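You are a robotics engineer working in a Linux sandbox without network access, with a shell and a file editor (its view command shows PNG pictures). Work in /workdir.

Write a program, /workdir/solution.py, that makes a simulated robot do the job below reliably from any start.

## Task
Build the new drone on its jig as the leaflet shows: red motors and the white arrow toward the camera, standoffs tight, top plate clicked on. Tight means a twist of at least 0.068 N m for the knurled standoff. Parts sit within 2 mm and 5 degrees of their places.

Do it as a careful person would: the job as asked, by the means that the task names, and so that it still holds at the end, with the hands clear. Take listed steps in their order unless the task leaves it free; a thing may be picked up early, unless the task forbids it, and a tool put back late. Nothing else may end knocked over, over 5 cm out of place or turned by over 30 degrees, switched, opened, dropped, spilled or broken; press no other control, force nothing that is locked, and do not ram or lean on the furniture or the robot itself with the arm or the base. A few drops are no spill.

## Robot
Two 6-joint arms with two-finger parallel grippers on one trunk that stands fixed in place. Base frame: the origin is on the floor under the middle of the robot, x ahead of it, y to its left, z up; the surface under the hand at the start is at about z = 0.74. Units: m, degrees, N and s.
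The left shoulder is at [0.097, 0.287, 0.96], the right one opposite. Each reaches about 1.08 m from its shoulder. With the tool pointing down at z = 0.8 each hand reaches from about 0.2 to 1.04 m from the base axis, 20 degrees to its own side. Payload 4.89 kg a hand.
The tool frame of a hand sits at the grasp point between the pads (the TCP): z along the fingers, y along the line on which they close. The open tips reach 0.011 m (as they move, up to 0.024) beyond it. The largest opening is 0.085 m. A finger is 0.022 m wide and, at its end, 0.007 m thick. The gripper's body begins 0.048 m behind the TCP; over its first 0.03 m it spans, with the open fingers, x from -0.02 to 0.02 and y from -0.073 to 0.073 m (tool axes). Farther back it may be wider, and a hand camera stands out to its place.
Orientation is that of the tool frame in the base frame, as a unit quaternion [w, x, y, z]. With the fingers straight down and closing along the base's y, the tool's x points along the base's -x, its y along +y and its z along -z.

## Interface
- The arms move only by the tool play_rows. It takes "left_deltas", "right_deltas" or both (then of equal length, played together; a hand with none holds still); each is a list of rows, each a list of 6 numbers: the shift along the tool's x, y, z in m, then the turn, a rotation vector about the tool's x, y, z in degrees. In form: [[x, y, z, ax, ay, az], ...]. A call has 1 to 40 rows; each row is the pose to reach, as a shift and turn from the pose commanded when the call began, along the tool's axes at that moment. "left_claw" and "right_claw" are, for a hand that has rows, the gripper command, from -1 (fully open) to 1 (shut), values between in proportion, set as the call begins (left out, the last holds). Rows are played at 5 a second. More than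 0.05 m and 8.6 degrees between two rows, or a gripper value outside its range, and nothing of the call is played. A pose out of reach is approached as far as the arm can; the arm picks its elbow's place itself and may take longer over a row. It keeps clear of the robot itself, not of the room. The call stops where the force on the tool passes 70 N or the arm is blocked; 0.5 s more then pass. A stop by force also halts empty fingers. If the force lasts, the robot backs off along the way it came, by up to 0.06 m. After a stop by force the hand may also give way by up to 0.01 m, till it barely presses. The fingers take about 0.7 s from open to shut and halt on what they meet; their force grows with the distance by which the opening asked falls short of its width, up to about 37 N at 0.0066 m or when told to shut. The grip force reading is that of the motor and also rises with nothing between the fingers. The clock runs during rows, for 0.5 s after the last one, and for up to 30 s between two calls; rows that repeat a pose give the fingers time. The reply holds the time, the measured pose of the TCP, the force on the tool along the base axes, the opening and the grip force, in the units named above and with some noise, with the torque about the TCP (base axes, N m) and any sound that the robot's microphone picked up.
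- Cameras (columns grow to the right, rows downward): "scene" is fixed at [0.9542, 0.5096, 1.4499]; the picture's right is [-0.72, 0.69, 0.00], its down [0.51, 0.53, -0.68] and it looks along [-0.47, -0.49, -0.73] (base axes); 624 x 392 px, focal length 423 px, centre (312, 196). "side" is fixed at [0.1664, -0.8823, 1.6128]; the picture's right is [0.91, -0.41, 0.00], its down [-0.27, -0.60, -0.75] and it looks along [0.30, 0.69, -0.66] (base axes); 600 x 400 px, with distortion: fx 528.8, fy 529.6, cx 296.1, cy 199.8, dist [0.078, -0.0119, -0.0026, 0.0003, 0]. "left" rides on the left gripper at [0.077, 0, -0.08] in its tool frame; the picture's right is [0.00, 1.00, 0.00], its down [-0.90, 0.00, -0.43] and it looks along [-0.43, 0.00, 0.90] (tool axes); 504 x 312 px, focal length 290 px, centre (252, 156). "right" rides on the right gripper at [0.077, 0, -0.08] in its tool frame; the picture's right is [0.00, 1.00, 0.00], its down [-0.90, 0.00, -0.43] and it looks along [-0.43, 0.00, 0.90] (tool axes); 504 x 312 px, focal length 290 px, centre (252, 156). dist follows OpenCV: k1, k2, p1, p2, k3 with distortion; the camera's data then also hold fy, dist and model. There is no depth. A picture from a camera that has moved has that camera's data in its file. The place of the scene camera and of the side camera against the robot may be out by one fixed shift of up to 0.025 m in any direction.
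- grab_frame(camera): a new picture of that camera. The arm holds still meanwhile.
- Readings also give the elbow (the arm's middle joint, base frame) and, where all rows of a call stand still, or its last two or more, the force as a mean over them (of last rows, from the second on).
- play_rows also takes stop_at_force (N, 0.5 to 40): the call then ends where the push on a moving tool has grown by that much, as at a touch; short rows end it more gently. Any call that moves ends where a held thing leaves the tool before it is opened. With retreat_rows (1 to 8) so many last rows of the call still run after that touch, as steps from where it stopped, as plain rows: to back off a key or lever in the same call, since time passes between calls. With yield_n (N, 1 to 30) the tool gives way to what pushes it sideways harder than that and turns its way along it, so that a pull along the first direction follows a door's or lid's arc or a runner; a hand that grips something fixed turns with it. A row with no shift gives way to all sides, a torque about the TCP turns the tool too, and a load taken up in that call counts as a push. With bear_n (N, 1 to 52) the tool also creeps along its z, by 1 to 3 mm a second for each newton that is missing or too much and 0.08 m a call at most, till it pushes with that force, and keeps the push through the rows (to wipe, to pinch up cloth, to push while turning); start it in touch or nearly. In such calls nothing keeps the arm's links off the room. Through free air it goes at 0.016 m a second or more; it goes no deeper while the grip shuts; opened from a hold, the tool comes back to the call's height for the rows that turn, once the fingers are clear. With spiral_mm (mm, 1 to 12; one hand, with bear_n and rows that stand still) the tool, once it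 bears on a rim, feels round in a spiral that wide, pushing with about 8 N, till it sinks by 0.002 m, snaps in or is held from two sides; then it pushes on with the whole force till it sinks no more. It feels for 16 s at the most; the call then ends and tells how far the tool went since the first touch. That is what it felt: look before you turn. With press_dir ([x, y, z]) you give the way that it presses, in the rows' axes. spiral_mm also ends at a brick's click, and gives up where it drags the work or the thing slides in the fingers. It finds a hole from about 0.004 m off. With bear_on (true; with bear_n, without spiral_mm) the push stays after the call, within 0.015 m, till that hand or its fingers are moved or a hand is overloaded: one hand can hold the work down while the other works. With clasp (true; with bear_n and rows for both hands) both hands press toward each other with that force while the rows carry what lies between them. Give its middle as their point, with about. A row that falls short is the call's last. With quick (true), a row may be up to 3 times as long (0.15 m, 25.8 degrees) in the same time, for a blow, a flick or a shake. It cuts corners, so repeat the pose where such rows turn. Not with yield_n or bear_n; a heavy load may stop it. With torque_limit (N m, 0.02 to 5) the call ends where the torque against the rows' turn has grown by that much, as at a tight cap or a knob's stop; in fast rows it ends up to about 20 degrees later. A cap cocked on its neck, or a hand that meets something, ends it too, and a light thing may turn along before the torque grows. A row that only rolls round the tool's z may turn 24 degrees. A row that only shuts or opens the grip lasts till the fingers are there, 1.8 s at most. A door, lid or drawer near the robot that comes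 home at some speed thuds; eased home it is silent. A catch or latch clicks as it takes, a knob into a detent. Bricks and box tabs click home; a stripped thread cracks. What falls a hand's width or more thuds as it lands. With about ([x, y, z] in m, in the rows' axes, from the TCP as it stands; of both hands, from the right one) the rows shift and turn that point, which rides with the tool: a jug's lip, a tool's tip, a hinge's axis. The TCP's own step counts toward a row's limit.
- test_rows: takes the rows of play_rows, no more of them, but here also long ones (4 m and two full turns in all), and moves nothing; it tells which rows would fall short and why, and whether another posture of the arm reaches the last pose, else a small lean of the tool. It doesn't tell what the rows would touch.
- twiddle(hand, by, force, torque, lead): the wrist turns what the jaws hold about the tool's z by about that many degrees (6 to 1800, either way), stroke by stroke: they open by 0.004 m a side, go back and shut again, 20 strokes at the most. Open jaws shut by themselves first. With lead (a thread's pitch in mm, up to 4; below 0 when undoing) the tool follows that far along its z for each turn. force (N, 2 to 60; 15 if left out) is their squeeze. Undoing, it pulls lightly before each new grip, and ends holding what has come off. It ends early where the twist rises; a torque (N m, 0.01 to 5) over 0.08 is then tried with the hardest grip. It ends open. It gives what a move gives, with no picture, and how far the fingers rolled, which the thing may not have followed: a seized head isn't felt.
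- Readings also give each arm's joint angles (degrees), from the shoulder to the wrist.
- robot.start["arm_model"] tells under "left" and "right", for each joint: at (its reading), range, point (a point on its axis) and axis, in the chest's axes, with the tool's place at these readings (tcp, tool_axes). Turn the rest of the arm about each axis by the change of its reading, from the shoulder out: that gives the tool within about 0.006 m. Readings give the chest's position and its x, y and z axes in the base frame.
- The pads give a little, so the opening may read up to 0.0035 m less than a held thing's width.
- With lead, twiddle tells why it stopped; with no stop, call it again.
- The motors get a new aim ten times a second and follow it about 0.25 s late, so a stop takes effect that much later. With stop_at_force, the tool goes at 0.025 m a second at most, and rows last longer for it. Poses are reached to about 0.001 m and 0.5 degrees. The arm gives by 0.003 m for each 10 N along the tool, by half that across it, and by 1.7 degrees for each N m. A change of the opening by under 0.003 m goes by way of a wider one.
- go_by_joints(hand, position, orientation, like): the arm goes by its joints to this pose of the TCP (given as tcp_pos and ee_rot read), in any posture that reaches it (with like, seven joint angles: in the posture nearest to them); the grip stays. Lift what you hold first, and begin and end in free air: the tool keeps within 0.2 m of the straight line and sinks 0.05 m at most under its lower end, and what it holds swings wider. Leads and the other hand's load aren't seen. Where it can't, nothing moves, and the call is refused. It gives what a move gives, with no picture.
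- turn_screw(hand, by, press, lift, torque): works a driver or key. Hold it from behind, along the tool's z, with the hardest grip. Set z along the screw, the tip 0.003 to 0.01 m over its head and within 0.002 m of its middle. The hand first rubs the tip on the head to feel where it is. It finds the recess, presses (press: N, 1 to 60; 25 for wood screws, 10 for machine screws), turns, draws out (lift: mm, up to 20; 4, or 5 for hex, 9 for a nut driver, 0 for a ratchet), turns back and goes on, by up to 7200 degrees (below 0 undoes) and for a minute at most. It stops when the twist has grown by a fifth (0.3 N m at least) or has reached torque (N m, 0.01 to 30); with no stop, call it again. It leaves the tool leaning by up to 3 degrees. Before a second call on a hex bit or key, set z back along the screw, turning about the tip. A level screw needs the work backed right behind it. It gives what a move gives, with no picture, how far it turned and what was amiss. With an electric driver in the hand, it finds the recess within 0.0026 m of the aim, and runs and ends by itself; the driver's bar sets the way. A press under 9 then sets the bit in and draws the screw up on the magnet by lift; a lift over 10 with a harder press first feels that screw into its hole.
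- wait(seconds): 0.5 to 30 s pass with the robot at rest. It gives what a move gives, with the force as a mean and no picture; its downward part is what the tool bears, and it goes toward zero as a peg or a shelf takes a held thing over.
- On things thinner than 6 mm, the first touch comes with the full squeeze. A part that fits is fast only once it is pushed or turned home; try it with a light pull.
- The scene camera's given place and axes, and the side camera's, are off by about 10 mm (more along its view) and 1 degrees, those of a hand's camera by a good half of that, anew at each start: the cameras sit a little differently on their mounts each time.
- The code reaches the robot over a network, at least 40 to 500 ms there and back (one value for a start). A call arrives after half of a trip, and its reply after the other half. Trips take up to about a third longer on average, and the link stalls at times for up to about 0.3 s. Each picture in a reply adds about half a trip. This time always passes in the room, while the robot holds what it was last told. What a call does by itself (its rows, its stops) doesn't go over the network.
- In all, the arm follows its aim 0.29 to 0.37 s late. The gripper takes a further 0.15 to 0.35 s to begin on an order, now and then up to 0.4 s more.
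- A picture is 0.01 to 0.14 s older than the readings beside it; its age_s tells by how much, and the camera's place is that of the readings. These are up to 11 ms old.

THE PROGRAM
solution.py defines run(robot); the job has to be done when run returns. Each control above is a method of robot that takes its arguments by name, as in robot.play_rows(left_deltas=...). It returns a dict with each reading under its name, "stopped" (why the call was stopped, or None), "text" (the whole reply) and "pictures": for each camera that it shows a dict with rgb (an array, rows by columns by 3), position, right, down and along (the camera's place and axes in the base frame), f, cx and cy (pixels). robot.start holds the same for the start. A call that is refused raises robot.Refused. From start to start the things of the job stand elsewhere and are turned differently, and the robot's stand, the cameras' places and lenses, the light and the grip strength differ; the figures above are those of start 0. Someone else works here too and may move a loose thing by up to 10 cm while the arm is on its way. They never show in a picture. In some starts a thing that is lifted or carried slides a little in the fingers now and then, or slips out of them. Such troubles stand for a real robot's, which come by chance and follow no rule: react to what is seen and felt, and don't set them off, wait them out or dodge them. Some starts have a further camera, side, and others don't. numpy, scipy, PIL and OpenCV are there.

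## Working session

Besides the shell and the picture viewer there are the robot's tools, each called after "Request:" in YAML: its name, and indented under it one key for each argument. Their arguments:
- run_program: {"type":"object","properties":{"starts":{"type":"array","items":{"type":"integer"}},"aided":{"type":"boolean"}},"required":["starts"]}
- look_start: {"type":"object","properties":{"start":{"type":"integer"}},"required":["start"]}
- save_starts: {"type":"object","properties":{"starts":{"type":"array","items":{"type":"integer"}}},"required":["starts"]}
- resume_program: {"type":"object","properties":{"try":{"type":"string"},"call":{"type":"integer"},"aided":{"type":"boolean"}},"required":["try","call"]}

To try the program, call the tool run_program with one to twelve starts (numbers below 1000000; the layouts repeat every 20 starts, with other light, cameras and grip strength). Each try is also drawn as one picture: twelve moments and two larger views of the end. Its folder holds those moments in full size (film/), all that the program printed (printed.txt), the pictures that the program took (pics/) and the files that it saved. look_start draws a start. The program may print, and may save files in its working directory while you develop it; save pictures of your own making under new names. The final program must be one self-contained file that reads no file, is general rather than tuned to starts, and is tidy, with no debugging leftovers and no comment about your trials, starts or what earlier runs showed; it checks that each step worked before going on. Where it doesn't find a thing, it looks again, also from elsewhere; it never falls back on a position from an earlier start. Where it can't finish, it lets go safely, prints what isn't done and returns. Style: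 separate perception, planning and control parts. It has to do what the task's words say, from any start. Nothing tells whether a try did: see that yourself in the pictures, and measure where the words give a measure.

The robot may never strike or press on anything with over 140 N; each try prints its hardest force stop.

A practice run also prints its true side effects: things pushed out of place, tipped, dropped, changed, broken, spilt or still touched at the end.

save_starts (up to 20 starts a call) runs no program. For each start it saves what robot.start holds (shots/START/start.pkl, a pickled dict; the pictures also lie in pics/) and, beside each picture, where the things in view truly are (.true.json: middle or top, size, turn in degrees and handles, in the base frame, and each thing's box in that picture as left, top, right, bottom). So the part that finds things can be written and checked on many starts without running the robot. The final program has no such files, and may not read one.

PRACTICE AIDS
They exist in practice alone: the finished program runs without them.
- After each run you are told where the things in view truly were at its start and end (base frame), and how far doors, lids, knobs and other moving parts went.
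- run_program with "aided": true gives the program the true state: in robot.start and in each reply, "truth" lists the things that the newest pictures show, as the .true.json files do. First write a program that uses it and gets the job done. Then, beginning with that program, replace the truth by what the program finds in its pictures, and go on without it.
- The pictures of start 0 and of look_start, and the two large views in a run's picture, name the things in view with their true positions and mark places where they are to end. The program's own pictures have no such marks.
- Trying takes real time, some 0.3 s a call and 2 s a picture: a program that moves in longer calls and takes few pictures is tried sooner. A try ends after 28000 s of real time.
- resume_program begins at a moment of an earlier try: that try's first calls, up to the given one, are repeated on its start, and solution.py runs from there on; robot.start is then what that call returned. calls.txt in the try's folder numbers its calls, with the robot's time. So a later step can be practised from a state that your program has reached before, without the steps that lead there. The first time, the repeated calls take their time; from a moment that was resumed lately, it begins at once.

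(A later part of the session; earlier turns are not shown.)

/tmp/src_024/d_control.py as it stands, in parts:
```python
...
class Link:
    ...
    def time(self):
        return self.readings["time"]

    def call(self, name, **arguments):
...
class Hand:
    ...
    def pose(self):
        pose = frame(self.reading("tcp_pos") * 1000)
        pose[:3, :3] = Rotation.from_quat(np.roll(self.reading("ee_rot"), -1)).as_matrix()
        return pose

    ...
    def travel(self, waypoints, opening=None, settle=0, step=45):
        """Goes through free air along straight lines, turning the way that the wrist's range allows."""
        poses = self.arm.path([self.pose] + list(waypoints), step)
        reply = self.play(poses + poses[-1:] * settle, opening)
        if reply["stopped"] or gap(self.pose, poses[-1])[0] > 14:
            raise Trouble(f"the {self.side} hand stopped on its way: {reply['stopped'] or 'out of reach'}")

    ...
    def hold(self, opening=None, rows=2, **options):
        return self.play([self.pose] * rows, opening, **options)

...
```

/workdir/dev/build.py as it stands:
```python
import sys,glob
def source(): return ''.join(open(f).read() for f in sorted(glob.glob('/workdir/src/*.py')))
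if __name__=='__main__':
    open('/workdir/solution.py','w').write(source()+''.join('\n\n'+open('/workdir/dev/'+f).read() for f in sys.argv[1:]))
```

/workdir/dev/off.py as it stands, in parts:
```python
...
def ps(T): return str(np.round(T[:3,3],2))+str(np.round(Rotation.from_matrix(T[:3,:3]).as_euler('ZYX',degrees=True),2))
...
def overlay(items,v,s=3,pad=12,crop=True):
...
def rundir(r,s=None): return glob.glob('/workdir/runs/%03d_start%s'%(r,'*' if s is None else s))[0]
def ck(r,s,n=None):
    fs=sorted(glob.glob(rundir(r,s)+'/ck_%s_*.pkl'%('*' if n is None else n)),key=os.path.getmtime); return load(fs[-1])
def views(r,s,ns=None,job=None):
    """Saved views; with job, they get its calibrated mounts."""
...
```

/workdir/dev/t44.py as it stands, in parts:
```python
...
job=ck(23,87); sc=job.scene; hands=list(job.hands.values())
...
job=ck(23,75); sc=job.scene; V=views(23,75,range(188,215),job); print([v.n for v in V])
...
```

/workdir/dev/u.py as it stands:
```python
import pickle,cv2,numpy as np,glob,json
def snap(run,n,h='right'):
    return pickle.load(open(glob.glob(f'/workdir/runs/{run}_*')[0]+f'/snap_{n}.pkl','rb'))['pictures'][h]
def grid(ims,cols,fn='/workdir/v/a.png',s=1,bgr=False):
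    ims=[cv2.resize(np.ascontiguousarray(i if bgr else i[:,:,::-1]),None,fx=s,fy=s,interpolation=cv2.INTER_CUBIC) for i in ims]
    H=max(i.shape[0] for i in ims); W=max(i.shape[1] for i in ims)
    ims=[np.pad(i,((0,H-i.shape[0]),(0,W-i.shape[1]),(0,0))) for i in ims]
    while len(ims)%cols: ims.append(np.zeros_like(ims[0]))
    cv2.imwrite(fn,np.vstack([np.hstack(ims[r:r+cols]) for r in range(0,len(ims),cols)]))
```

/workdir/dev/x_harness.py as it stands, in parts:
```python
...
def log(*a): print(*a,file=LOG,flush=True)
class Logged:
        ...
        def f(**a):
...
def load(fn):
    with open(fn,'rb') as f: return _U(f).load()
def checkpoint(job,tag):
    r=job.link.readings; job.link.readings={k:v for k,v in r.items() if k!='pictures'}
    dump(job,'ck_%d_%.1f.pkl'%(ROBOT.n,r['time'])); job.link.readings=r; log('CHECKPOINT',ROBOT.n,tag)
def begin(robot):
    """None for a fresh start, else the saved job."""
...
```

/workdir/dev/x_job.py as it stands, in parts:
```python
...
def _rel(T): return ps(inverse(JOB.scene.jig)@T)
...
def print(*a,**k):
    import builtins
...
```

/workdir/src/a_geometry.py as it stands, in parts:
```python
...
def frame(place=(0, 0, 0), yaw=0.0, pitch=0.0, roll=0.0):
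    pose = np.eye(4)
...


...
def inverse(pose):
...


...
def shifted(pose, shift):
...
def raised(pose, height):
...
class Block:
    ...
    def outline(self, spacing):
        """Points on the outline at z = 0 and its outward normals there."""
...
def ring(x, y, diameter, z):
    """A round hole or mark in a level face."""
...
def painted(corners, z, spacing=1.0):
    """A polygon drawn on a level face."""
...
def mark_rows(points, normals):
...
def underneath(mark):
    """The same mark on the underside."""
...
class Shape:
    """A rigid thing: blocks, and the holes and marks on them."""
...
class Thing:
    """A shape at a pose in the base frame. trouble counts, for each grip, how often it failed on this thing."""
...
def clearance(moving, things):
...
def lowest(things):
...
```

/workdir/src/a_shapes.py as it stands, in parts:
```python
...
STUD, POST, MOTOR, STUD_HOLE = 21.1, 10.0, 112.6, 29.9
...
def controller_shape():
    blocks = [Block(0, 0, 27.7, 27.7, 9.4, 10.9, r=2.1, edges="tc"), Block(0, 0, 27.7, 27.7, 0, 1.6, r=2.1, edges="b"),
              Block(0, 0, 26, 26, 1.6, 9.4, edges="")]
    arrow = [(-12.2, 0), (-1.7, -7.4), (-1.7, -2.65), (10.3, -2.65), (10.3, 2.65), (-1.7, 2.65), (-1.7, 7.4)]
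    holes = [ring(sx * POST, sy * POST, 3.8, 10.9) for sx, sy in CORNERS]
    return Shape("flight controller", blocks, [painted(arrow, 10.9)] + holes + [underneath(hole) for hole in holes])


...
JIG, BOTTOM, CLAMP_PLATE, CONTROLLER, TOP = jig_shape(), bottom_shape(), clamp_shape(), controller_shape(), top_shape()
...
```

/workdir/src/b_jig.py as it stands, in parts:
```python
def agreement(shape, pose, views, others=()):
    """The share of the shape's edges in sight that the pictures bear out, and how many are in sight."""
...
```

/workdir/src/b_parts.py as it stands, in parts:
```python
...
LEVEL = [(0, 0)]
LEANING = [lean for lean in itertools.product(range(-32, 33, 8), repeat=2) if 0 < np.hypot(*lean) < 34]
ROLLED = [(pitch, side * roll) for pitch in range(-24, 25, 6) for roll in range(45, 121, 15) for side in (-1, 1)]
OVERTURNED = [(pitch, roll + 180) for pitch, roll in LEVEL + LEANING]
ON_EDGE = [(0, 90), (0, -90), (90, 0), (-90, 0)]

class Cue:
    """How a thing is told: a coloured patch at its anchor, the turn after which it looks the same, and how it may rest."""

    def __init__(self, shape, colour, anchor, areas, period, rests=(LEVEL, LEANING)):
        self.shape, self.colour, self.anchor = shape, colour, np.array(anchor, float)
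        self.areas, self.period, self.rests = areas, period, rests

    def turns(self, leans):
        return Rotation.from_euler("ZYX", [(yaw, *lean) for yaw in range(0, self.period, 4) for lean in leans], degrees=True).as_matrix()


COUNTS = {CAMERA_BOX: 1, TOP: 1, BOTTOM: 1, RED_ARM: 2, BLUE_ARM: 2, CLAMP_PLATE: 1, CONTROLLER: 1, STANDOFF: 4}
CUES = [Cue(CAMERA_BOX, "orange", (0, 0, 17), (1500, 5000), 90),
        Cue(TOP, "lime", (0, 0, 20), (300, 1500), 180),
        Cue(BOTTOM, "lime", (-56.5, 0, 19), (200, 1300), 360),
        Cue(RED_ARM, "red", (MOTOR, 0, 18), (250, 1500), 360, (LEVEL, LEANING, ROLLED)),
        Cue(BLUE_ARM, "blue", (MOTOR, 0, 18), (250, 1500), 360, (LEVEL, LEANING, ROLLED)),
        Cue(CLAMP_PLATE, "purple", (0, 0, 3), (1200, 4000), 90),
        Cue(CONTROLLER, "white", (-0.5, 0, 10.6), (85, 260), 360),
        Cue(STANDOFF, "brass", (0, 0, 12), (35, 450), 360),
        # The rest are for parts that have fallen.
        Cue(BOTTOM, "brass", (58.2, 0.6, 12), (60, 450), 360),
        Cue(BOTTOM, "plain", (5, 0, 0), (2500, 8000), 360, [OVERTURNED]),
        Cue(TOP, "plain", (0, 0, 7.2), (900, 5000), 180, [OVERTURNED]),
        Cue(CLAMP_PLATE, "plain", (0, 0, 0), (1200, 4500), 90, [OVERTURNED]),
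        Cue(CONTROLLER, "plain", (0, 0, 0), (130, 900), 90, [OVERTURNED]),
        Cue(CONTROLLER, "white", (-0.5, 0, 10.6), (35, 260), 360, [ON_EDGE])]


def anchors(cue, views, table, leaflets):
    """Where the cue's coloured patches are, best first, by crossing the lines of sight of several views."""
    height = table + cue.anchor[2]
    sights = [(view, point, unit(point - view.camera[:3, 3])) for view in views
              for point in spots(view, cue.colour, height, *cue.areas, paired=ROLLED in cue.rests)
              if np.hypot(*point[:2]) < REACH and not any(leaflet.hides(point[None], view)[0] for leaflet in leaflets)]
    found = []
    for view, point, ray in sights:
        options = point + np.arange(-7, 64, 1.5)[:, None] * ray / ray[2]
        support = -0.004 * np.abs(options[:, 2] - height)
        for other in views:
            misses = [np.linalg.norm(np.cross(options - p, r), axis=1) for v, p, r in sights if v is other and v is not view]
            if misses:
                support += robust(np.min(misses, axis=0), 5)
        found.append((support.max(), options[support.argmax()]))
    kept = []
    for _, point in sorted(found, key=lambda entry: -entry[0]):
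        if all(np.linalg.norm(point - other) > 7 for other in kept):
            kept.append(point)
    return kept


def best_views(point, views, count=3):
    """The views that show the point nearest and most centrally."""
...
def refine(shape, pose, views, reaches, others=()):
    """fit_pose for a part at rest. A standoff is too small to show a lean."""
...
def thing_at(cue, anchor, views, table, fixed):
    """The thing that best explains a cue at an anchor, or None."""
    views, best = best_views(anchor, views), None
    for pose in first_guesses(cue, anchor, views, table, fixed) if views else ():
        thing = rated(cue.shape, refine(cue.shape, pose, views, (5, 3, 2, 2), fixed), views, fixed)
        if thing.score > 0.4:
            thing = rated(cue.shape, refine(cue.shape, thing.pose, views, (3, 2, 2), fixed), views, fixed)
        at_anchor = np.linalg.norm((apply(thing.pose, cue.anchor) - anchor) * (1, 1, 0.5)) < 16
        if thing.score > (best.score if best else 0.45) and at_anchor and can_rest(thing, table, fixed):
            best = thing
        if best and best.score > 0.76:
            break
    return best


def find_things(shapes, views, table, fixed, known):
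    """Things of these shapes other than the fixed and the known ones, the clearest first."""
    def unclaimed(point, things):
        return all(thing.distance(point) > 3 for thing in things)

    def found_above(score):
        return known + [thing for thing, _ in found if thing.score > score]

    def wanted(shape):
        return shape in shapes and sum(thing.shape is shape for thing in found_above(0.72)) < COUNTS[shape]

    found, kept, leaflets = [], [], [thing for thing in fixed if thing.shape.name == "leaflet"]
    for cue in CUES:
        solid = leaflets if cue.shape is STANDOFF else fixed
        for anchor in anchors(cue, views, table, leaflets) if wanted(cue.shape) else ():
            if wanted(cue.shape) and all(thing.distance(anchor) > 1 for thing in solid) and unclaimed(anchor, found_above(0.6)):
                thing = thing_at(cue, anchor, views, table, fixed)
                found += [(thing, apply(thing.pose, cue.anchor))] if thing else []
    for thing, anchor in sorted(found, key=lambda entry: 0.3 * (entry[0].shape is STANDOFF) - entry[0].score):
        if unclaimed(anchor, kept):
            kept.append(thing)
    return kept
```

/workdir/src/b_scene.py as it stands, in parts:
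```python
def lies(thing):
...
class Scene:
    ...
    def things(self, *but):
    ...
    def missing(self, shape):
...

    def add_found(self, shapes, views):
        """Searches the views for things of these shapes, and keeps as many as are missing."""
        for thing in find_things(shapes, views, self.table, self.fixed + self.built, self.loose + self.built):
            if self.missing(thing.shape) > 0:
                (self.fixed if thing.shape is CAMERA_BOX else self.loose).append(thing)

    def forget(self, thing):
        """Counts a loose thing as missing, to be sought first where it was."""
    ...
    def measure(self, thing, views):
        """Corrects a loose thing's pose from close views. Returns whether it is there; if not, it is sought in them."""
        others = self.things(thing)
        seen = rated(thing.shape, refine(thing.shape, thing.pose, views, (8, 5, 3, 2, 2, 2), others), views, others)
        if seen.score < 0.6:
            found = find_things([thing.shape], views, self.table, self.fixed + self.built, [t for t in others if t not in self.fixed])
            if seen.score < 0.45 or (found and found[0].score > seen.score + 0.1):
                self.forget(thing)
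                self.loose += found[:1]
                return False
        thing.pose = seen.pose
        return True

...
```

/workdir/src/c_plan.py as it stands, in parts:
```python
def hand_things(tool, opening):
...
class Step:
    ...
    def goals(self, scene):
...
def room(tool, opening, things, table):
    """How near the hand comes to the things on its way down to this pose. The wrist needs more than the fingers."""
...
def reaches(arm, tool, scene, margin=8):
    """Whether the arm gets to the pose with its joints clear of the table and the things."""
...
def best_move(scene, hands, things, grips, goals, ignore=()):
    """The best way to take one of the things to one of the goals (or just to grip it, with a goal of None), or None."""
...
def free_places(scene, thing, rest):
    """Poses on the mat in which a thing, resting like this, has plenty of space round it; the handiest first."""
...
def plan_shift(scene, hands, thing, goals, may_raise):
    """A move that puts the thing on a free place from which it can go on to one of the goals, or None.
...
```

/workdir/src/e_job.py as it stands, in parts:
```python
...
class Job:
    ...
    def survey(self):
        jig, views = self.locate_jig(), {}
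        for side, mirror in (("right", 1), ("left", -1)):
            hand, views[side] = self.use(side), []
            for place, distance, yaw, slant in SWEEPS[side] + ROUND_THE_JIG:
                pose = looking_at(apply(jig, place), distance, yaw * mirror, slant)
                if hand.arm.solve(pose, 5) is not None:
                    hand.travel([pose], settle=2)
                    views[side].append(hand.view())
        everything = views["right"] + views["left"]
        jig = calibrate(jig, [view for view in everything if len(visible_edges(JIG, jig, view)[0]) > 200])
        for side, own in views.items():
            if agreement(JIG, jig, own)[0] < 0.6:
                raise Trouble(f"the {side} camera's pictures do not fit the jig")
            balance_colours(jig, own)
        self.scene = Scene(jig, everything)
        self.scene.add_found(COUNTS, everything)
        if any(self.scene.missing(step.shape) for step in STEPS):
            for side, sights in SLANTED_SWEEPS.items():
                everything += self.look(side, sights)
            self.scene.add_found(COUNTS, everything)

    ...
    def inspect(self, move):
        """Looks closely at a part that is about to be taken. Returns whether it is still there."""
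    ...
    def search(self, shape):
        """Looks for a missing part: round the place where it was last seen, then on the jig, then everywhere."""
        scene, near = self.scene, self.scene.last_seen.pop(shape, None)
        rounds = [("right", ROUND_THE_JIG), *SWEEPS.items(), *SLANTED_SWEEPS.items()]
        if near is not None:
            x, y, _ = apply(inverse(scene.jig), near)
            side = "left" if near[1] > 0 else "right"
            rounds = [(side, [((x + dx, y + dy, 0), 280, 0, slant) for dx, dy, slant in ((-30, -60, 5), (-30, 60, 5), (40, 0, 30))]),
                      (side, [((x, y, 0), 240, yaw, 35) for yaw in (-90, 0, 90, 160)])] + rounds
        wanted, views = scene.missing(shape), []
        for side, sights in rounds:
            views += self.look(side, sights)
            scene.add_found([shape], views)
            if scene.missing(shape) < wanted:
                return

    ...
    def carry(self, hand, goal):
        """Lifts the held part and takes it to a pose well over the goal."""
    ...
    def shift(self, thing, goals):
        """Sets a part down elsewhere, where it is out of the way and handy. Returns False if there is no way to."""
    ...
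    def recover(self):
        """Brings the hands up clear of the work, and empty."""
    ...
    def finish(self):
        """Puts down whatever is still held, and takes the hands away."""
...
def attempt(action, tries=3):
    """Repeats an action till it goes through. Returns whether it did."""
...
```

```bash
cd /workdir/dev; cat > t50.py <<'E'
from off import *
def show(m,sc): return m and (m.hand.side,ps(m.grip.pose),m.grip.width,round(room(m.thing.pose@m.grip.pose,m.grip.openings[0],sc.things(m.thing),sc.table),1),m.goal is not None and ps(inverse(sc.jig)@m.goal))
ims=[]
for s,shape in ((72,BOTTOM),(74,CONTROLLER),(82,CLAMP_PLATE),(88,CLAMP_PLATE)):
    ns=pickle.load(open(f'/tmp/ns{s}.pkl','rb')); job=ck(23,s); V=views(23,s,ns,job); sc=job.scene; hands=list(job.hands.values())
    sc.loose=[t for t in sc.loose if t.shape is not shape]
    for k in (3,7):
        sc.loose=[t for t in sc.loose if t.shape is not shape]
        t0=time.time(); sc.add_found([shape],V[:k]); f=[t for t in sc.loose if t.shape is shape]
        print(s,k,[(ps(t.pose),round(t.score,2)) for t in f],'%.1fs'%(time.time()-t0))
    if f:
        t=f[0]; ims+=[overlay([(shape,t.pose)],v,3,20) for v in best_views(t.middle,V,3)]
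        st=next(x for x in STEPS if x.shape is shape)
        t0=time.time(); print('   ',show(plan_shift(sc,hands,t,st.goals(sc),True),sc),'%.1fs'%(time.time()-t0))
grid(ims,3)
E
python3 t50.py
```

```text
72 3 [('[571.37 112.36 759.44][ -8.05   4.64 167.29]', 0.49)] 8.8s
72 7 [] 11.7s
74 3 [('[635.97 -34.25 758.4 ][   6.86    1.18 -179.23]', 0.74)] 1.8s
74 7 [('[636.02 -34.37 758.24][   6.97   -0.21 -179.9 ]', 0.74)] 23.4s
    ('right', '[  0.    14.04 -14.68][-90.  49.  -0.]', 28, np.float64(1.7), '[  -5.01 -155.42   14.91][179.92   0.    96.  ]') 1.6s
82 3 [] 0.7s
82 7 [('[ 506.86 -102.37  754.76][ 51.55  -0.01 179.55]', 0.77)] 2.0s
    ('right', '[ -0.   0. -14.][180.  -0.   0.]', 56, np.float64(11.6), '[-185.  -165.    14.8][ 89.97   0.   180.  ]') 1.5s
88 3 [('[442.25  41.01 756.49][  71.64    0.11 -161.94]', 0.87)] 2.2s
88 7 [('[442.33  40.73 757.02][  71.54   -0.2  -162.32]', 0.78)] 3.0s
    ('left', '[ -0.   -27.76 -11.01][90. 52. -0.]', 56, np.float64(9.5), '[-173.64  -68.69   27.57][-150.03    0.    -80.  ]') 2.0s
```

View /workdir/v/a.png

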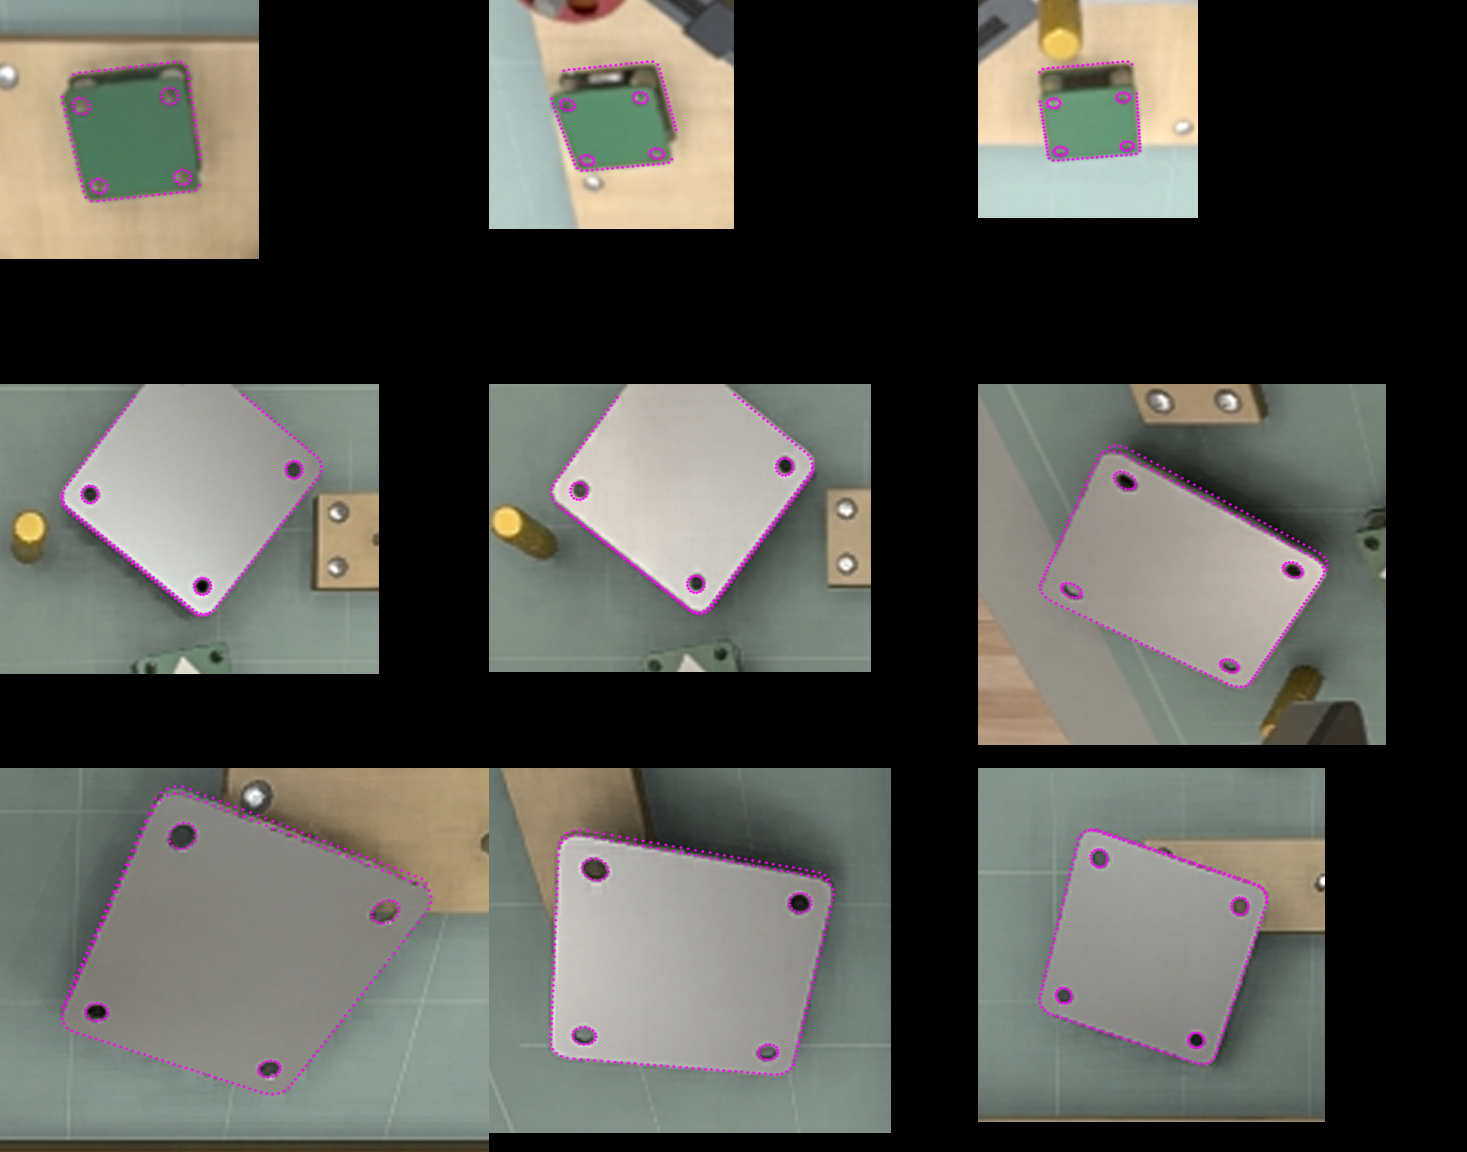

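```bash
cd /workdir; python3 - <<'E'
import re
p='src/a_shapes.py'; s=open(p).read()
s=s.replace('''    holes = [ring(sx * POST, sy * POST, 3.8, 10.9) for sx, sy in CORNERS]
    return Shape("flight controller", blocks, [painted(arrow, 10.9)] + holes + [underneath(hole) for hole in holes])''','''    holes = [ring(sx * POST, sy * POST, 3.8, 10.9) for sx, sy in CORNERS]
    return Shape("flight controller", blocks, [painted(arrow, 10.9), underneath(mark_rows(*blocks[1].outline(1.5)))] + holes)''')
open(p,'w').write(s)
E
cd dev; cat > t51.py <<'E'
from off import *
s=72; ns=pickle.load(open(f'/tmp/ns{s}.pkl','rb')); job=ck(23,s); V=views(23,s,ns,job); sc=job.scene
sc.loose=[t for t in sc.loose if t.shape is not BOTTOM]
p=frame((571.37,112.36,759.44),-8.05,4.64,167.29)
for k in range(3): p=refine(BOTTOM,p,V,(8,5,3,2,2),sc.things())
print(ps(p),[round(agreement(BOTTOM,p,[v],sc.things())[0],2) for v in V])
ims=[overlay([(BOTTOM,p)],v,2,15) for v in V[:6]]
grid(ims,3)
cue=[c for c in CUES if c.shape is BOTTOM and c.colour=='plain'][0]
print(np.round(anchors(cue,V,sc.table,[])))
E
python3 t51.py
```

```text
[570.15 110.3  765.04][ -8.93  -0.26 171.73] [0.68, 0.66, 0.64, 0.68, 0.55, 0.62, 0.0]
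[[571. 110. 764.]
 [558. 132. 740.]
 [704. 199. 740.]]
```

View /workdir/v/a.png

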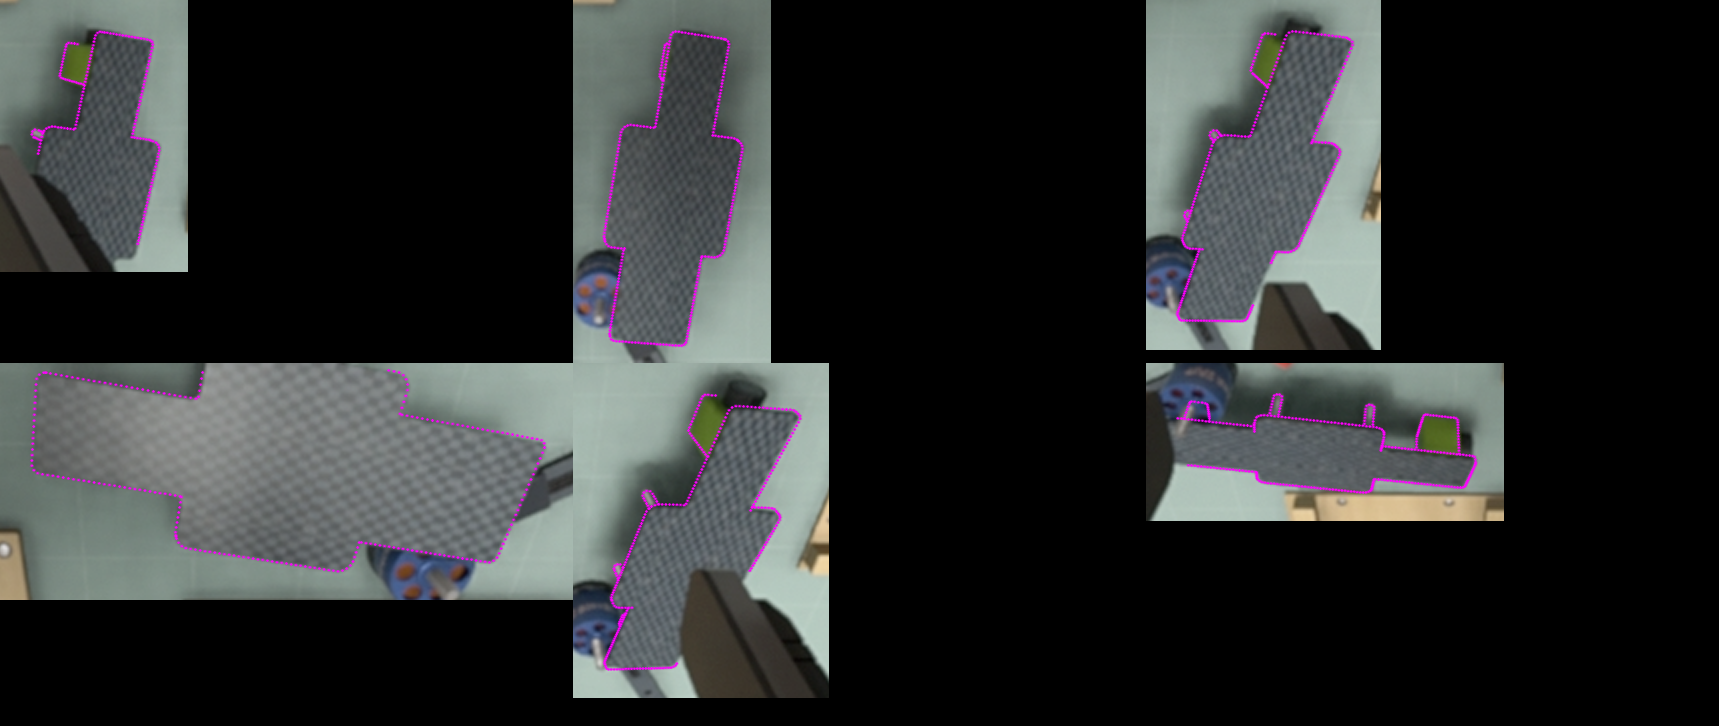

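```bash
cd /workdir/dev; cat > t51.py <<'E'
from off import *
import off
s=72; ns=pickle.load(open(f'/tmp/ns{s}.pkl','rb')); job=ck(23,s); V=views(23,s,ns,job); sc=job.scene
sc.loose=[t for t in sc.loose if t.shape is not BOTTOM]
_r=off.rated
def r(shape,pose,v,o):
    t=_r(shape,pose,v,o); print('     ',ps(pose),round(t.score,2)); return t
off.rated=r
_t=off.thing_at
def ta(cue,anchor,*a):
    print(cue.colour,np.round(anchor)); t0=time.time(); t=_t(cue,anchor,*a); print('  ->',t and t.score,time.time()-t0); return t
off.thing_at=ta
sc.add_found([BOTTOM],V)
E
python3 t51.py
```

```text
lime [513. 100. 759.]
  -> None 5.253291845321655
brass [ 670. -201.  752.]
  -> None 2.9589955806732178
plain [571. 110. 764.]
      [568.17 110.55 759.85][  -8.69   -0.45 -152.09] 0.43
      [568.76 110.36 759.4 ][  -8.67    0.37 -153.14] 0.43
      [568.34 111.4  763.14][ -8.11   6.5  168.86] 0.4
      [568.38 110.45 763.66][  -8.1     7.67 -165.26] 0.35
  -> None 4.980634450912476
plain [558. 132. 740.]
  -> None 3.241349458694458
plain [704. 199. 740.]
  -> None 0.003816366195678711
```

```bash
cd /workdir; python3 - <<'E'
p='src/b_parts.py'; s=open(p).read()
s=s.replace('OVERTURNED = [(pitch, roll + 180) for pitch, roll in LEVEL + LEANING]','OVERTURNED = [[(pitch, roll + 180) for pitch, roll in leans] for leans in (LEVEL, LEANING)]')
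s=s.replace('[OVERTURNED])','OVERTURNED)')
open(p,'w').write(s)
E
cd dev; python3 t51.py; python3 t50.py
```

```text
lime [513. 100. 759.]
  -> None 4.672883749008179
brass [ 670. -201.  752.]
  -> None 3.2739245891571045
plain [571. 110. 764.]
      [567.14 110.91 765.5 ][ -8.94  -0.79 171.04] 0.49
      [569.88 110.36 765.32][ -8.95  -0.23 171.61] 0.64
      [576.46 108.61 762.55][ 164.42   -2.31 -177.96] 0.3
      [568.17 110.55 759.85][  -8.69   -0.45 -152.09] 0.43
      [568.76 110.36 759.4 ][  -8.67    0.37 -153.14] 0.43
      [568.34 111.4  763.14][ -8.11   6.5  168.86] 0.4
      [568.38 110.45 763.66][  -8.1     7.67 -165.26] 0.35
  -> 0.6440674682045969 6.059258699417114
plain [558. 132. 740.]
  -> None 3.7640111446380615
plain [704. 199. 740.]
  -> None 0.004187822341918945
72 3 [('[571.37 112.36 759.44][ -8.05   4.64 167.29]', 0.49)] 10.6s
72 7 [('[569.88 110.36 765.32][ -8.95  -0.23 171.61]', 0.64)] 17.5s
    ('left', '[ -0.     0.   -13.96][180.  -0.   0.]', 56.2, 17, '[ 55.3 240.   24.2][ -0.07   0.   180.  ]') 4.3s
74 3 [('[636.08 -34.18 758.36][   6.86    1.78 -179.85]', 0.84)] 0.8s
74 7 [('[636.04 -34.44 758.24][   6.96   -0.07 -179.31]', 0.92)] 21.9s
    ('right', '[  0.    14.04 -14.68][-90.  49.  -0.]', 28, np.float64(1.8), '[  -5.01 -155.42   14.91][179.92   0.    96.  ]') 1.9s
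82 3 [] 0.8s
82 7 [('[ 506.86 -102.37  754.76][ 51.55  -0.01 179.55]', 0.77)] 1.5s
    ('right', '[ -0.   0. -14.][180.  -0.   0.]', 56, np.float64(11.6), '[-185.  -165.    14.8][ 89.97   0.   180.  ]') 1.6s
88 3 [('[442.25  41.01 756.49][  71.64    0.11 -161.94]', 0.87)] 1.7s
88 7 [('[442.31  40.74 757.01][  71.55   -0.2  -162.4 ]', 0.78)] 2.1s
    ('left', '[ -0.   -27.76 -11.01][90. 52. -0.]', 56, np.float64(9.5), '[-173.64  -68.69   27.57][-150.03    0.    -80.  ]') 2.1s
```

```bash
cd /workdir/dev; cat > t52.py <<'E'
# false finds of the fallen-part cues on surveys, with the true parts known
from off import *
import off
L=[(24,s) for s in range(92,104)]+[(22,s) for s in (64,65,66,67,68,69,70,71)]
FALLEN=CUES[9:]; off.CUES=FALLEN
for r,s in L[int(sys.argv[1])::2]:
    f=sorted(glob.glob(rundir(r,s)+'/ck_*.pkl'),key=lambda f:int(f.split('_')[-2]))[0]; job=load(f); n=int(f.split('_')[-2]); V=views(r,s,range(n),job)[1:]
    sc=job.scene; out=[]; t0=time.time()
    for shape in (BOTTOM,TOP,CLAMP_PLATE,CONTROLLER):
        old=off.COUNTS[shape]; off.COUNTS[shape]=5
        out+=[(t.shape.name,ps(inverse(sc.jig)@t.pose),round(t.score,2)) for t in find_things([shape],V,sc.table,sc.fixed,sc.loose)]
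        off.COUNTS[shape]=old
    print(r,s,len(V),out,'%.0fs'%(time.time()-t0),flush=True)
E
export OMP_NUM_THREADS=1 OPENBLAS_NUM_THREADS=1; (timeout 560 python3 t52.py 0 > /tmp/o0 2>&1 & timeout 560 python3 t52.py 1 > /tmp/o1 2>&1; wait); cat /tmp/o0 /tmp/o1
```

```text
24 92 25 [] 122s
24 94 25 [('flight controller', '[-163.69 -119.08   17.13][-29.1   85.79 172.11]', 0.47)] 134s
24 96 25 [('flight controller', '[-238.52  -36.97   11.64][88.4  -2.8  87.34]', 0.68), ('flight controller', '[-161.88  113.02   32.76][93.15  4.75 88.65]', 0.54), ('flight controller', '[-181.81  137.53   31.58][ -50.63  -83.28 -123.12]', 0.5)] 170s
24 93 24 [('flight controller', '[-208.29  221.84   12.19][ 173.58  -76.87 -157.94]', 0.57), ('flight controller', '[  15.38 -170.16   10.49][ 70.06   5.25 178.97]', 0.56), ('flight controller', '[-216.1   254.89   18.26][102.24   0.6  -95.43]', 0.53), ('flight controller', '[ 60.77 296.06   7.16][   4.03   -6.92 -177.71]', 0.5), ('flight controller', '[128.32   8.68  14.53][171.74 -83.84 179.91]', 0.48)] 94s
24 95 25 [('flight controller', '[151.4  292.76  20.56][178.8   -1.47 -85.23]', 0.53), ('flight controller', '[  96.27 -177.26   18.77][ -1.32  78.49 155.05]', 0.48), ('flight controller', '[-174.84  123.96   10.6 ][-179.1    -2.14   93.76]', 0.46)] 94s
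24 97 25 [('flight controller', '[ -78.82 -303.36   15.56][175.09 -84.9   96.4 ]', 0.47)] 74s
24 99 26 [('flight controller', '[-221.53  220.87    7.97][67.37 -2.96 88.91]', 0.58), ('flight controller', '[-221.94  218.7    11.97][  90.25   88.57 -110.75]', 0.54), ('flight controller', '[ -31.79 -234.66   15.73][-170.14   87.82  107.66]', 0.53), ('flight controller', '[-195.27  201.79    7.05][101.26   1.86 -87.64]', 0.53), ('flight controller', '[ 119.57 -167.05    8.62][  36.88   -6.39 -179.94]', 0.49), ('flight controller', '[-205.96  187.42   25.91][93.44  3.17 90.24]', 0.48)] 86s
24 101 25 [('flight controller', '[-215.09  176.93   14.14][-174.15  -87.76   -8.  ]', 0.55), ('flight controller', '[-196.44  203.93   11.57][-87.71   3.1   90.38]', 0.54), ('flight controller', '[-195.93  208.18   28.58][87.69  1.97 91.14]', 0.51), ('flight controller', '[ 96.24 219.43  18.54][  92.     -1.15 -106.22]', 0.48), ('flight controller', '[ 99.13 198.08  15.93][  93.64   -2.65 -104.32]', 0.47)] 89s
24 103 25 [('flight controller', '[ 45.21 212.74  12.53][-164.      3.15   93.98]', 0.57), ('flight controller', '[-148.52  237.84   25.78][  -4.28  -19.52 -142.23]', 0.55), ('flight controller', '[-193.28  255.51   47.77][  81.96  -32.73 -178.13]', 0.52), ('flight controller', '[-144.55  260.73   27.04][ 66.66  23.83 172.59]', 0.5), ('flight controller', '[-162.75  239.18   47.67][   4.64  -27.7  -170.01]', 0.47), ('flight controller', '[-120.35  260.24   11.7 ][150.22  88.05  50.06]', 0.46)] 88s
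```

```bash
cd /workdir; python3 - <<'E'
p='src/b_parts.py'; s=open(p).read()
a=s.index('class Cue:'); b=s.index('def anchors(')
s=s[:a]+'''class Cue:
    """How a thing is told: a coloured patch at its anchor, the turn after which it looks the same, and how it may rest.

    least is the score that its edges have to reach.
    """

    def __init__(self, shape, colour, anchor, areas, period, rests=(LEVEL, LEANING), least=0.45):
        self.shape, self.colour, self.anchor = shape, colour, np.array(anchor, float)
        self.areas, self.period, self.rests, self.least = areas, period, rests, least

    def turns(self, leans):
        angles = [(yaw, *lean) for yaw in range(0, self.period, 4) for lean in leans]
        return Rotation.from_euler("ZYX", angles, degrees=True).as_matrix()


COUNTS = {CAMERA_BOX: 1, TOP: 1, BOTTOM: 1, RED_ARM: 2, BLUE_ARM: 2, CLAMP_PLATE: 1, CONTROLLER: 1, STANDOFF: 4}
CUES = [Cue(CAMERA_BOX, "orange", (0, 0, 17), (1500, 5000), 90),
        Cue(TOP, "lime", (0, 0, 20), (300, 1500), 180),
        Cue(BOTTOM, "lime", (-56.5, 0, 19), (200, 1300), 360),
        Cue(RED_ARM, "red", (MOTOR, 0, 18), (250, 1500), 360, (LEVEL, LEANING, ROLLED)),
        Cue(BLUE_ARM, "blue", (MOTOR, 0, 18), (250, 1500), 360, (LEVEL, LEANING, ROLLED)),
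        Cue(CLAMP_PLATE, "purple", (0, 0, 3), (1200, 4000), 90),
        Cue(CONTROLLER, "white", (-0.5, 0, 10.6), (85, 260), 360),
        Cue(STANDOFF, "brass", (0, 0, 12), (35, 450), 360),
        Cue(BOTTOM, "brass", (58.2, 0.6, 12), (60, 450), 360)]
FALLEN_CUES = [Cue(BOTTOM, "plain", (5, 0, 0), (2500, 8000), 360, OVERTURNED),
               Cue(TOP, "plain", (0, 0, 7.2), (900, 5000), 180, OVERTURNED),
               Cue(CLAMP_PLATE, "plain", (0, 0, 0), (1200, 4500), 90, OVERTURNED),
               Cue(CONTROLLER, "plain", (0, 0, 0), (130, 900), 90, OVERTURNED, 0.75),
               Cue(CONTROLLER, "white", (-0.5, 0, 10.6), (35, 260), 360, [ON_EDGE], 0.75)]


def all_cues(shape):
    return [cue for cue in CUES + FALLEN_CUES if cue.shape is shape]


'''+s[b:]
s=s.replace("(best.score if best else 0.45)","(best.score if best else cue.least)")
s=s.replace('''def find_things(shapes, views, table, fixed, known):
    """Things of these shapes other than''','''def find_things(cues, views, table, fixed, known):
    """Things with these cues other than''')
s=s.replace("return shape in shapes and sum(","return sum(")
s=s.replace("    for cue in CUES:\n        solid","    for cue in cues:\n        solid")
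open(p,'w').write(s)
p='src/b_scene.py'; s=open(p).read()
s=s.replace('''    def add_found(self, shapes, views):
        """Searches the views for things of these shapes, and keeps as many as are missing."""
        for thing in find_things(shapes,''','''    def add_found(self, cues, views):
        """Searches the views for things with these cues, and keeps as many as are missing."""
        for thing in find_things(cues,''')
s=s.replace('''            found = find_things([thing.shape], views, self.table, self.fixed + self.built, [t for t in others if t not in self.fixed])
''','''            known = [other for other in others if other not in self.fixed]
            found = find_things(all_cues(thing.shape), views, self.table, self.fixed + self.built, known)
''')
open(p,'w').write(s)
p='src/e_job.py'; s=open(p).read()
s=s.replace("add_found(COUNTS,","add_found(CUES,").replace("add_found([shape], views)","add_found(all_cues(shape), views)")
open(p,'w').write(s)
E
sed -i 's/add_found(COUNTS/add_found(CUES/' dev/t34.py; sed -i 's/add_found(\[shape\]/add_found(all_cues(shape)/' dev/t50.py;  sed -i 's/add_found(\[BOTTOM\]/add_found(all_cues(BOTTOM)/' dev/t44.py
cat > dev/x_flip.py <<'E'
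# practice of the recovery of overturned parts: each plate is dropped with the hand pitched, then sought and stood up
_START=int(os.getcwd().split('_start')[-1]) if '_start' in os.getcwd() else 1; _RNG=np.random.default_rng(_START)
def _stand(job,shape):
    sc,troubled,t0=job.scene,False,job.link.time; step=next(s for s in STEPS if s.shape is shape)
    for k in range(12):
        if job.link.time>t0+600: break
        try:
            if troubled: job.recover(); troubled=False
            parts=[t for t in sc.loose if t.shape is shape]
            if not parts: job.search(shape); continue
            t=parts[0]
            if lies(t):
                if not job.shift(t,step.goals(sc)): log('NOWAY',_rel(t.pose)); sc.forget(t)
                continue
            m=best_move(sc,list(job.hands.values()),[t],GRIPS[shape],[None])
            if m is None or job.inspect(m): log('OUTCOME',shape.name,'upright' if m else 'upright, no grip',k,'%.0fs'%(job.link.time-t0)); return
        except Trouble: troubled=True
    log('OUTCOME',shape.name,'FAILED')
def _drop(job,shape):
    sc=job.scene; hands=list(job.hands.values()); t=next((t for t in sc.loose if t.shape is shape),None)
    m=t and best_move(sc,hands,[t],GRIPS[shape],[None])
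    if not m or not job.inspect(m): return False
    h=m.hand
    for place in free_places(sc,t,np.eye(4))[:25]:
        for sign in _RNG.permutation([1,-1]):
            up=raised(place,45)@m.grip.pose
            tool=raised(place,float(_RNG.uniform(75,110)))@m.grip.pose@frame(pitch=sign*float(_RNG.uniform(95,112)))
            if reaches(h.arm,tool,sc) and reaches(h.arm,up,sc) and lowest(hand_things(tool,60))>sc.table+12 and clearance(hand_things(tool,60),sc.things(t))>15:
                high=shifted(up,UP*(tool[2,3]+40-up[2,3]))
                if not reaches(h.arm,high,sc) or not reaches(h.arm,raised(tool,40),sc): continue
                job.take(m); job.carry(h,place); h.travel([high,raised(tool,40),tool],step=25,settle=1)
                h.hold(h.width+30,rows=6); log('FORCED DROP',shape.name,_rel(h.pose@h.load.pose))
                sc.last_seen[shape]=place[:3,3]; h.load=None; h.travel([raised(tool,40),high],step=25)
                return True
    return False
def run(robot):
    global JOB
    begin(robot)
    try:
        JOB=job=Job(ROBOT); job.survey(); job.link.call('wait',seconds=0.5); checkpoint(job,'survey'); extra(job); job.finish(); log('END')
    except Exception: log(traceback.format_exc()); log('END crash')
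def extra(job):
    for shape in FLIP:
        try:
            if _drop(job,shape): job.link.call('wait',seconds=0.5); checkpoint(job,'drop'); _stand(job,shape)
            else: log('OUTCOME',shape.name,'not dropped')
        except Trouble:
            log('OUTCOME',shape.name,'trouble in the drop')
        attempt(job.recover)
FLIP=[CLAMP_PLATE,CONTROLLER,TOP,BOTTOM]
E
cd dev; cat > t53.py <<'E'
from off import *
import off
exec(open('x_flip.py').read(),off.__dict__)
for s in (92,95,100):
    f=sorted(glob.glob(rundir(24,s)+'/ck_*.pkl'),key=lambda f:int(f.split('_')[-2]))[0]; job=load(f); off.JOB=job
    job.inspect=lambda m:True
    class Done(Exception): pass
    def take(m): raise Done
    job.take=take
    for shape in off.FLIP:
        t0=time.time()
        try: print(s,shape.name,off._drop(job,shape))
        except Done: print(s,shape.name,'ok',round(time.time()-t0,1))
E
python3 t53.py; ls ../runs/024_start92/ck*|head -3; timeout 400 python3 mock.py x_flip.py 24 92 $(ls ../runs/024_start92/ck_* | sed 's/.*ck_//; s/_.*//' | sort -n | head -1)
```

```text
92 clamp plate ok 1.4
92 flight controller False
92 top plate ok 1.0
92 bottom plate False
95 clamp plate False
95 flight controller False
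95 top plate ok 0.9
95 bottom plate False
100 clamp plate False
100 flight controller ok 0.3
100 top plate False
100 bottom plate False
../runs/024_start92/ck_103_203.9.pkl
../runs/024_start92/ck_137_262.2.pkl
../runs/024_start92/ck_171_324.8.pkl
measure clamp plate [-143.6  -230.84   10.32][63.33  8.54 16.33] -> False [-143.6  -230.84   10.32][63.33  8.54 16.33] [0.07, 0.09, 0.1]
OUTCOME clamp plate not dropped
RECOVER
measure flight controller [-171.12  -31.37   -0.03][-76.51   1.1    0.33] -> False [-171.12  -31.37   -0.03][-76.51   1.1    0.33] [0.09, 0.13, 0.15]
OUTCOME flight controller not dropped
RECOVER
measure top plate [ -35.86 -243.11   -0.06][83.63  0.    1.25] -> False [ -35.86 -243.11   -0.06][83.63  0.    1.25] [0.22, 0.11, 0.11]
OUTCOME top plate not dropped
RECOVER
measure bottom plate [-170.66  209.7     7.94][-19.48   0.67  18.06] -> False [-170.66  209.7     7.94][-19.48   0.67  18.06] [0.1, 0.15, 0.13]
OUTCOME bottom plate not dropped
RECOVER
29
```

```bash
cd /workdir/dev; python3 - <<'E'
p='x_flip.py'; s=open(p).read()
s=s.replace('''    for place in free_places(sc,t,np.eye(4))[:25]:
        for sign in _RNG.permutation([1,-1]):''','''    places=free_places(sc,t,np.eye(4))
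    for place,z in [(p,z) for z in (85,110,135) for p in places]:
        for sign in _RNG.permutation([1,-1]):''').replace("float(_RNG.uniform(75,110))","z").replace("uniform(95,112)","uniform(97,108)")
open(p,'w').write(s)
E
python3 t53.py
```

```text
92 clamp plate ok 1.1
92 flight controller ok 1.3
92 top plate ok 1.9
92 bottom plate False
95 clamp plate ok 0.8
95 flight controller ok 1.7
95 top plate ok 1.8
95 bottom plate ok 1.2
100 clamp plate ok 1.6
100 flight controller ok 2.1
100 top plate ok 1.4
100 bottom plate False
```

```bash
cd /workdir; python3 - <<'E'
p='dev/x_flip.py'; s=open(p).read()
s=s.replace("if reaches(h.arm,tool,sc) and reaches(h.arm,up,sc)","if lowest([Thing(shape,tool@inverse(m.grip.pose))])>sc.table+20 and reaches(h.arm,tool,sc) and reaches(h.arm,up,sc)").replace("(85,110,135)","(85,110,135,160)")
open(p,'w').write(s)
E
python3 dev/build.py x_harness.py x_flip.py && python3 -c "import ast;ast.parse(open('solution.py').read())"
```

```text
(no output)
```

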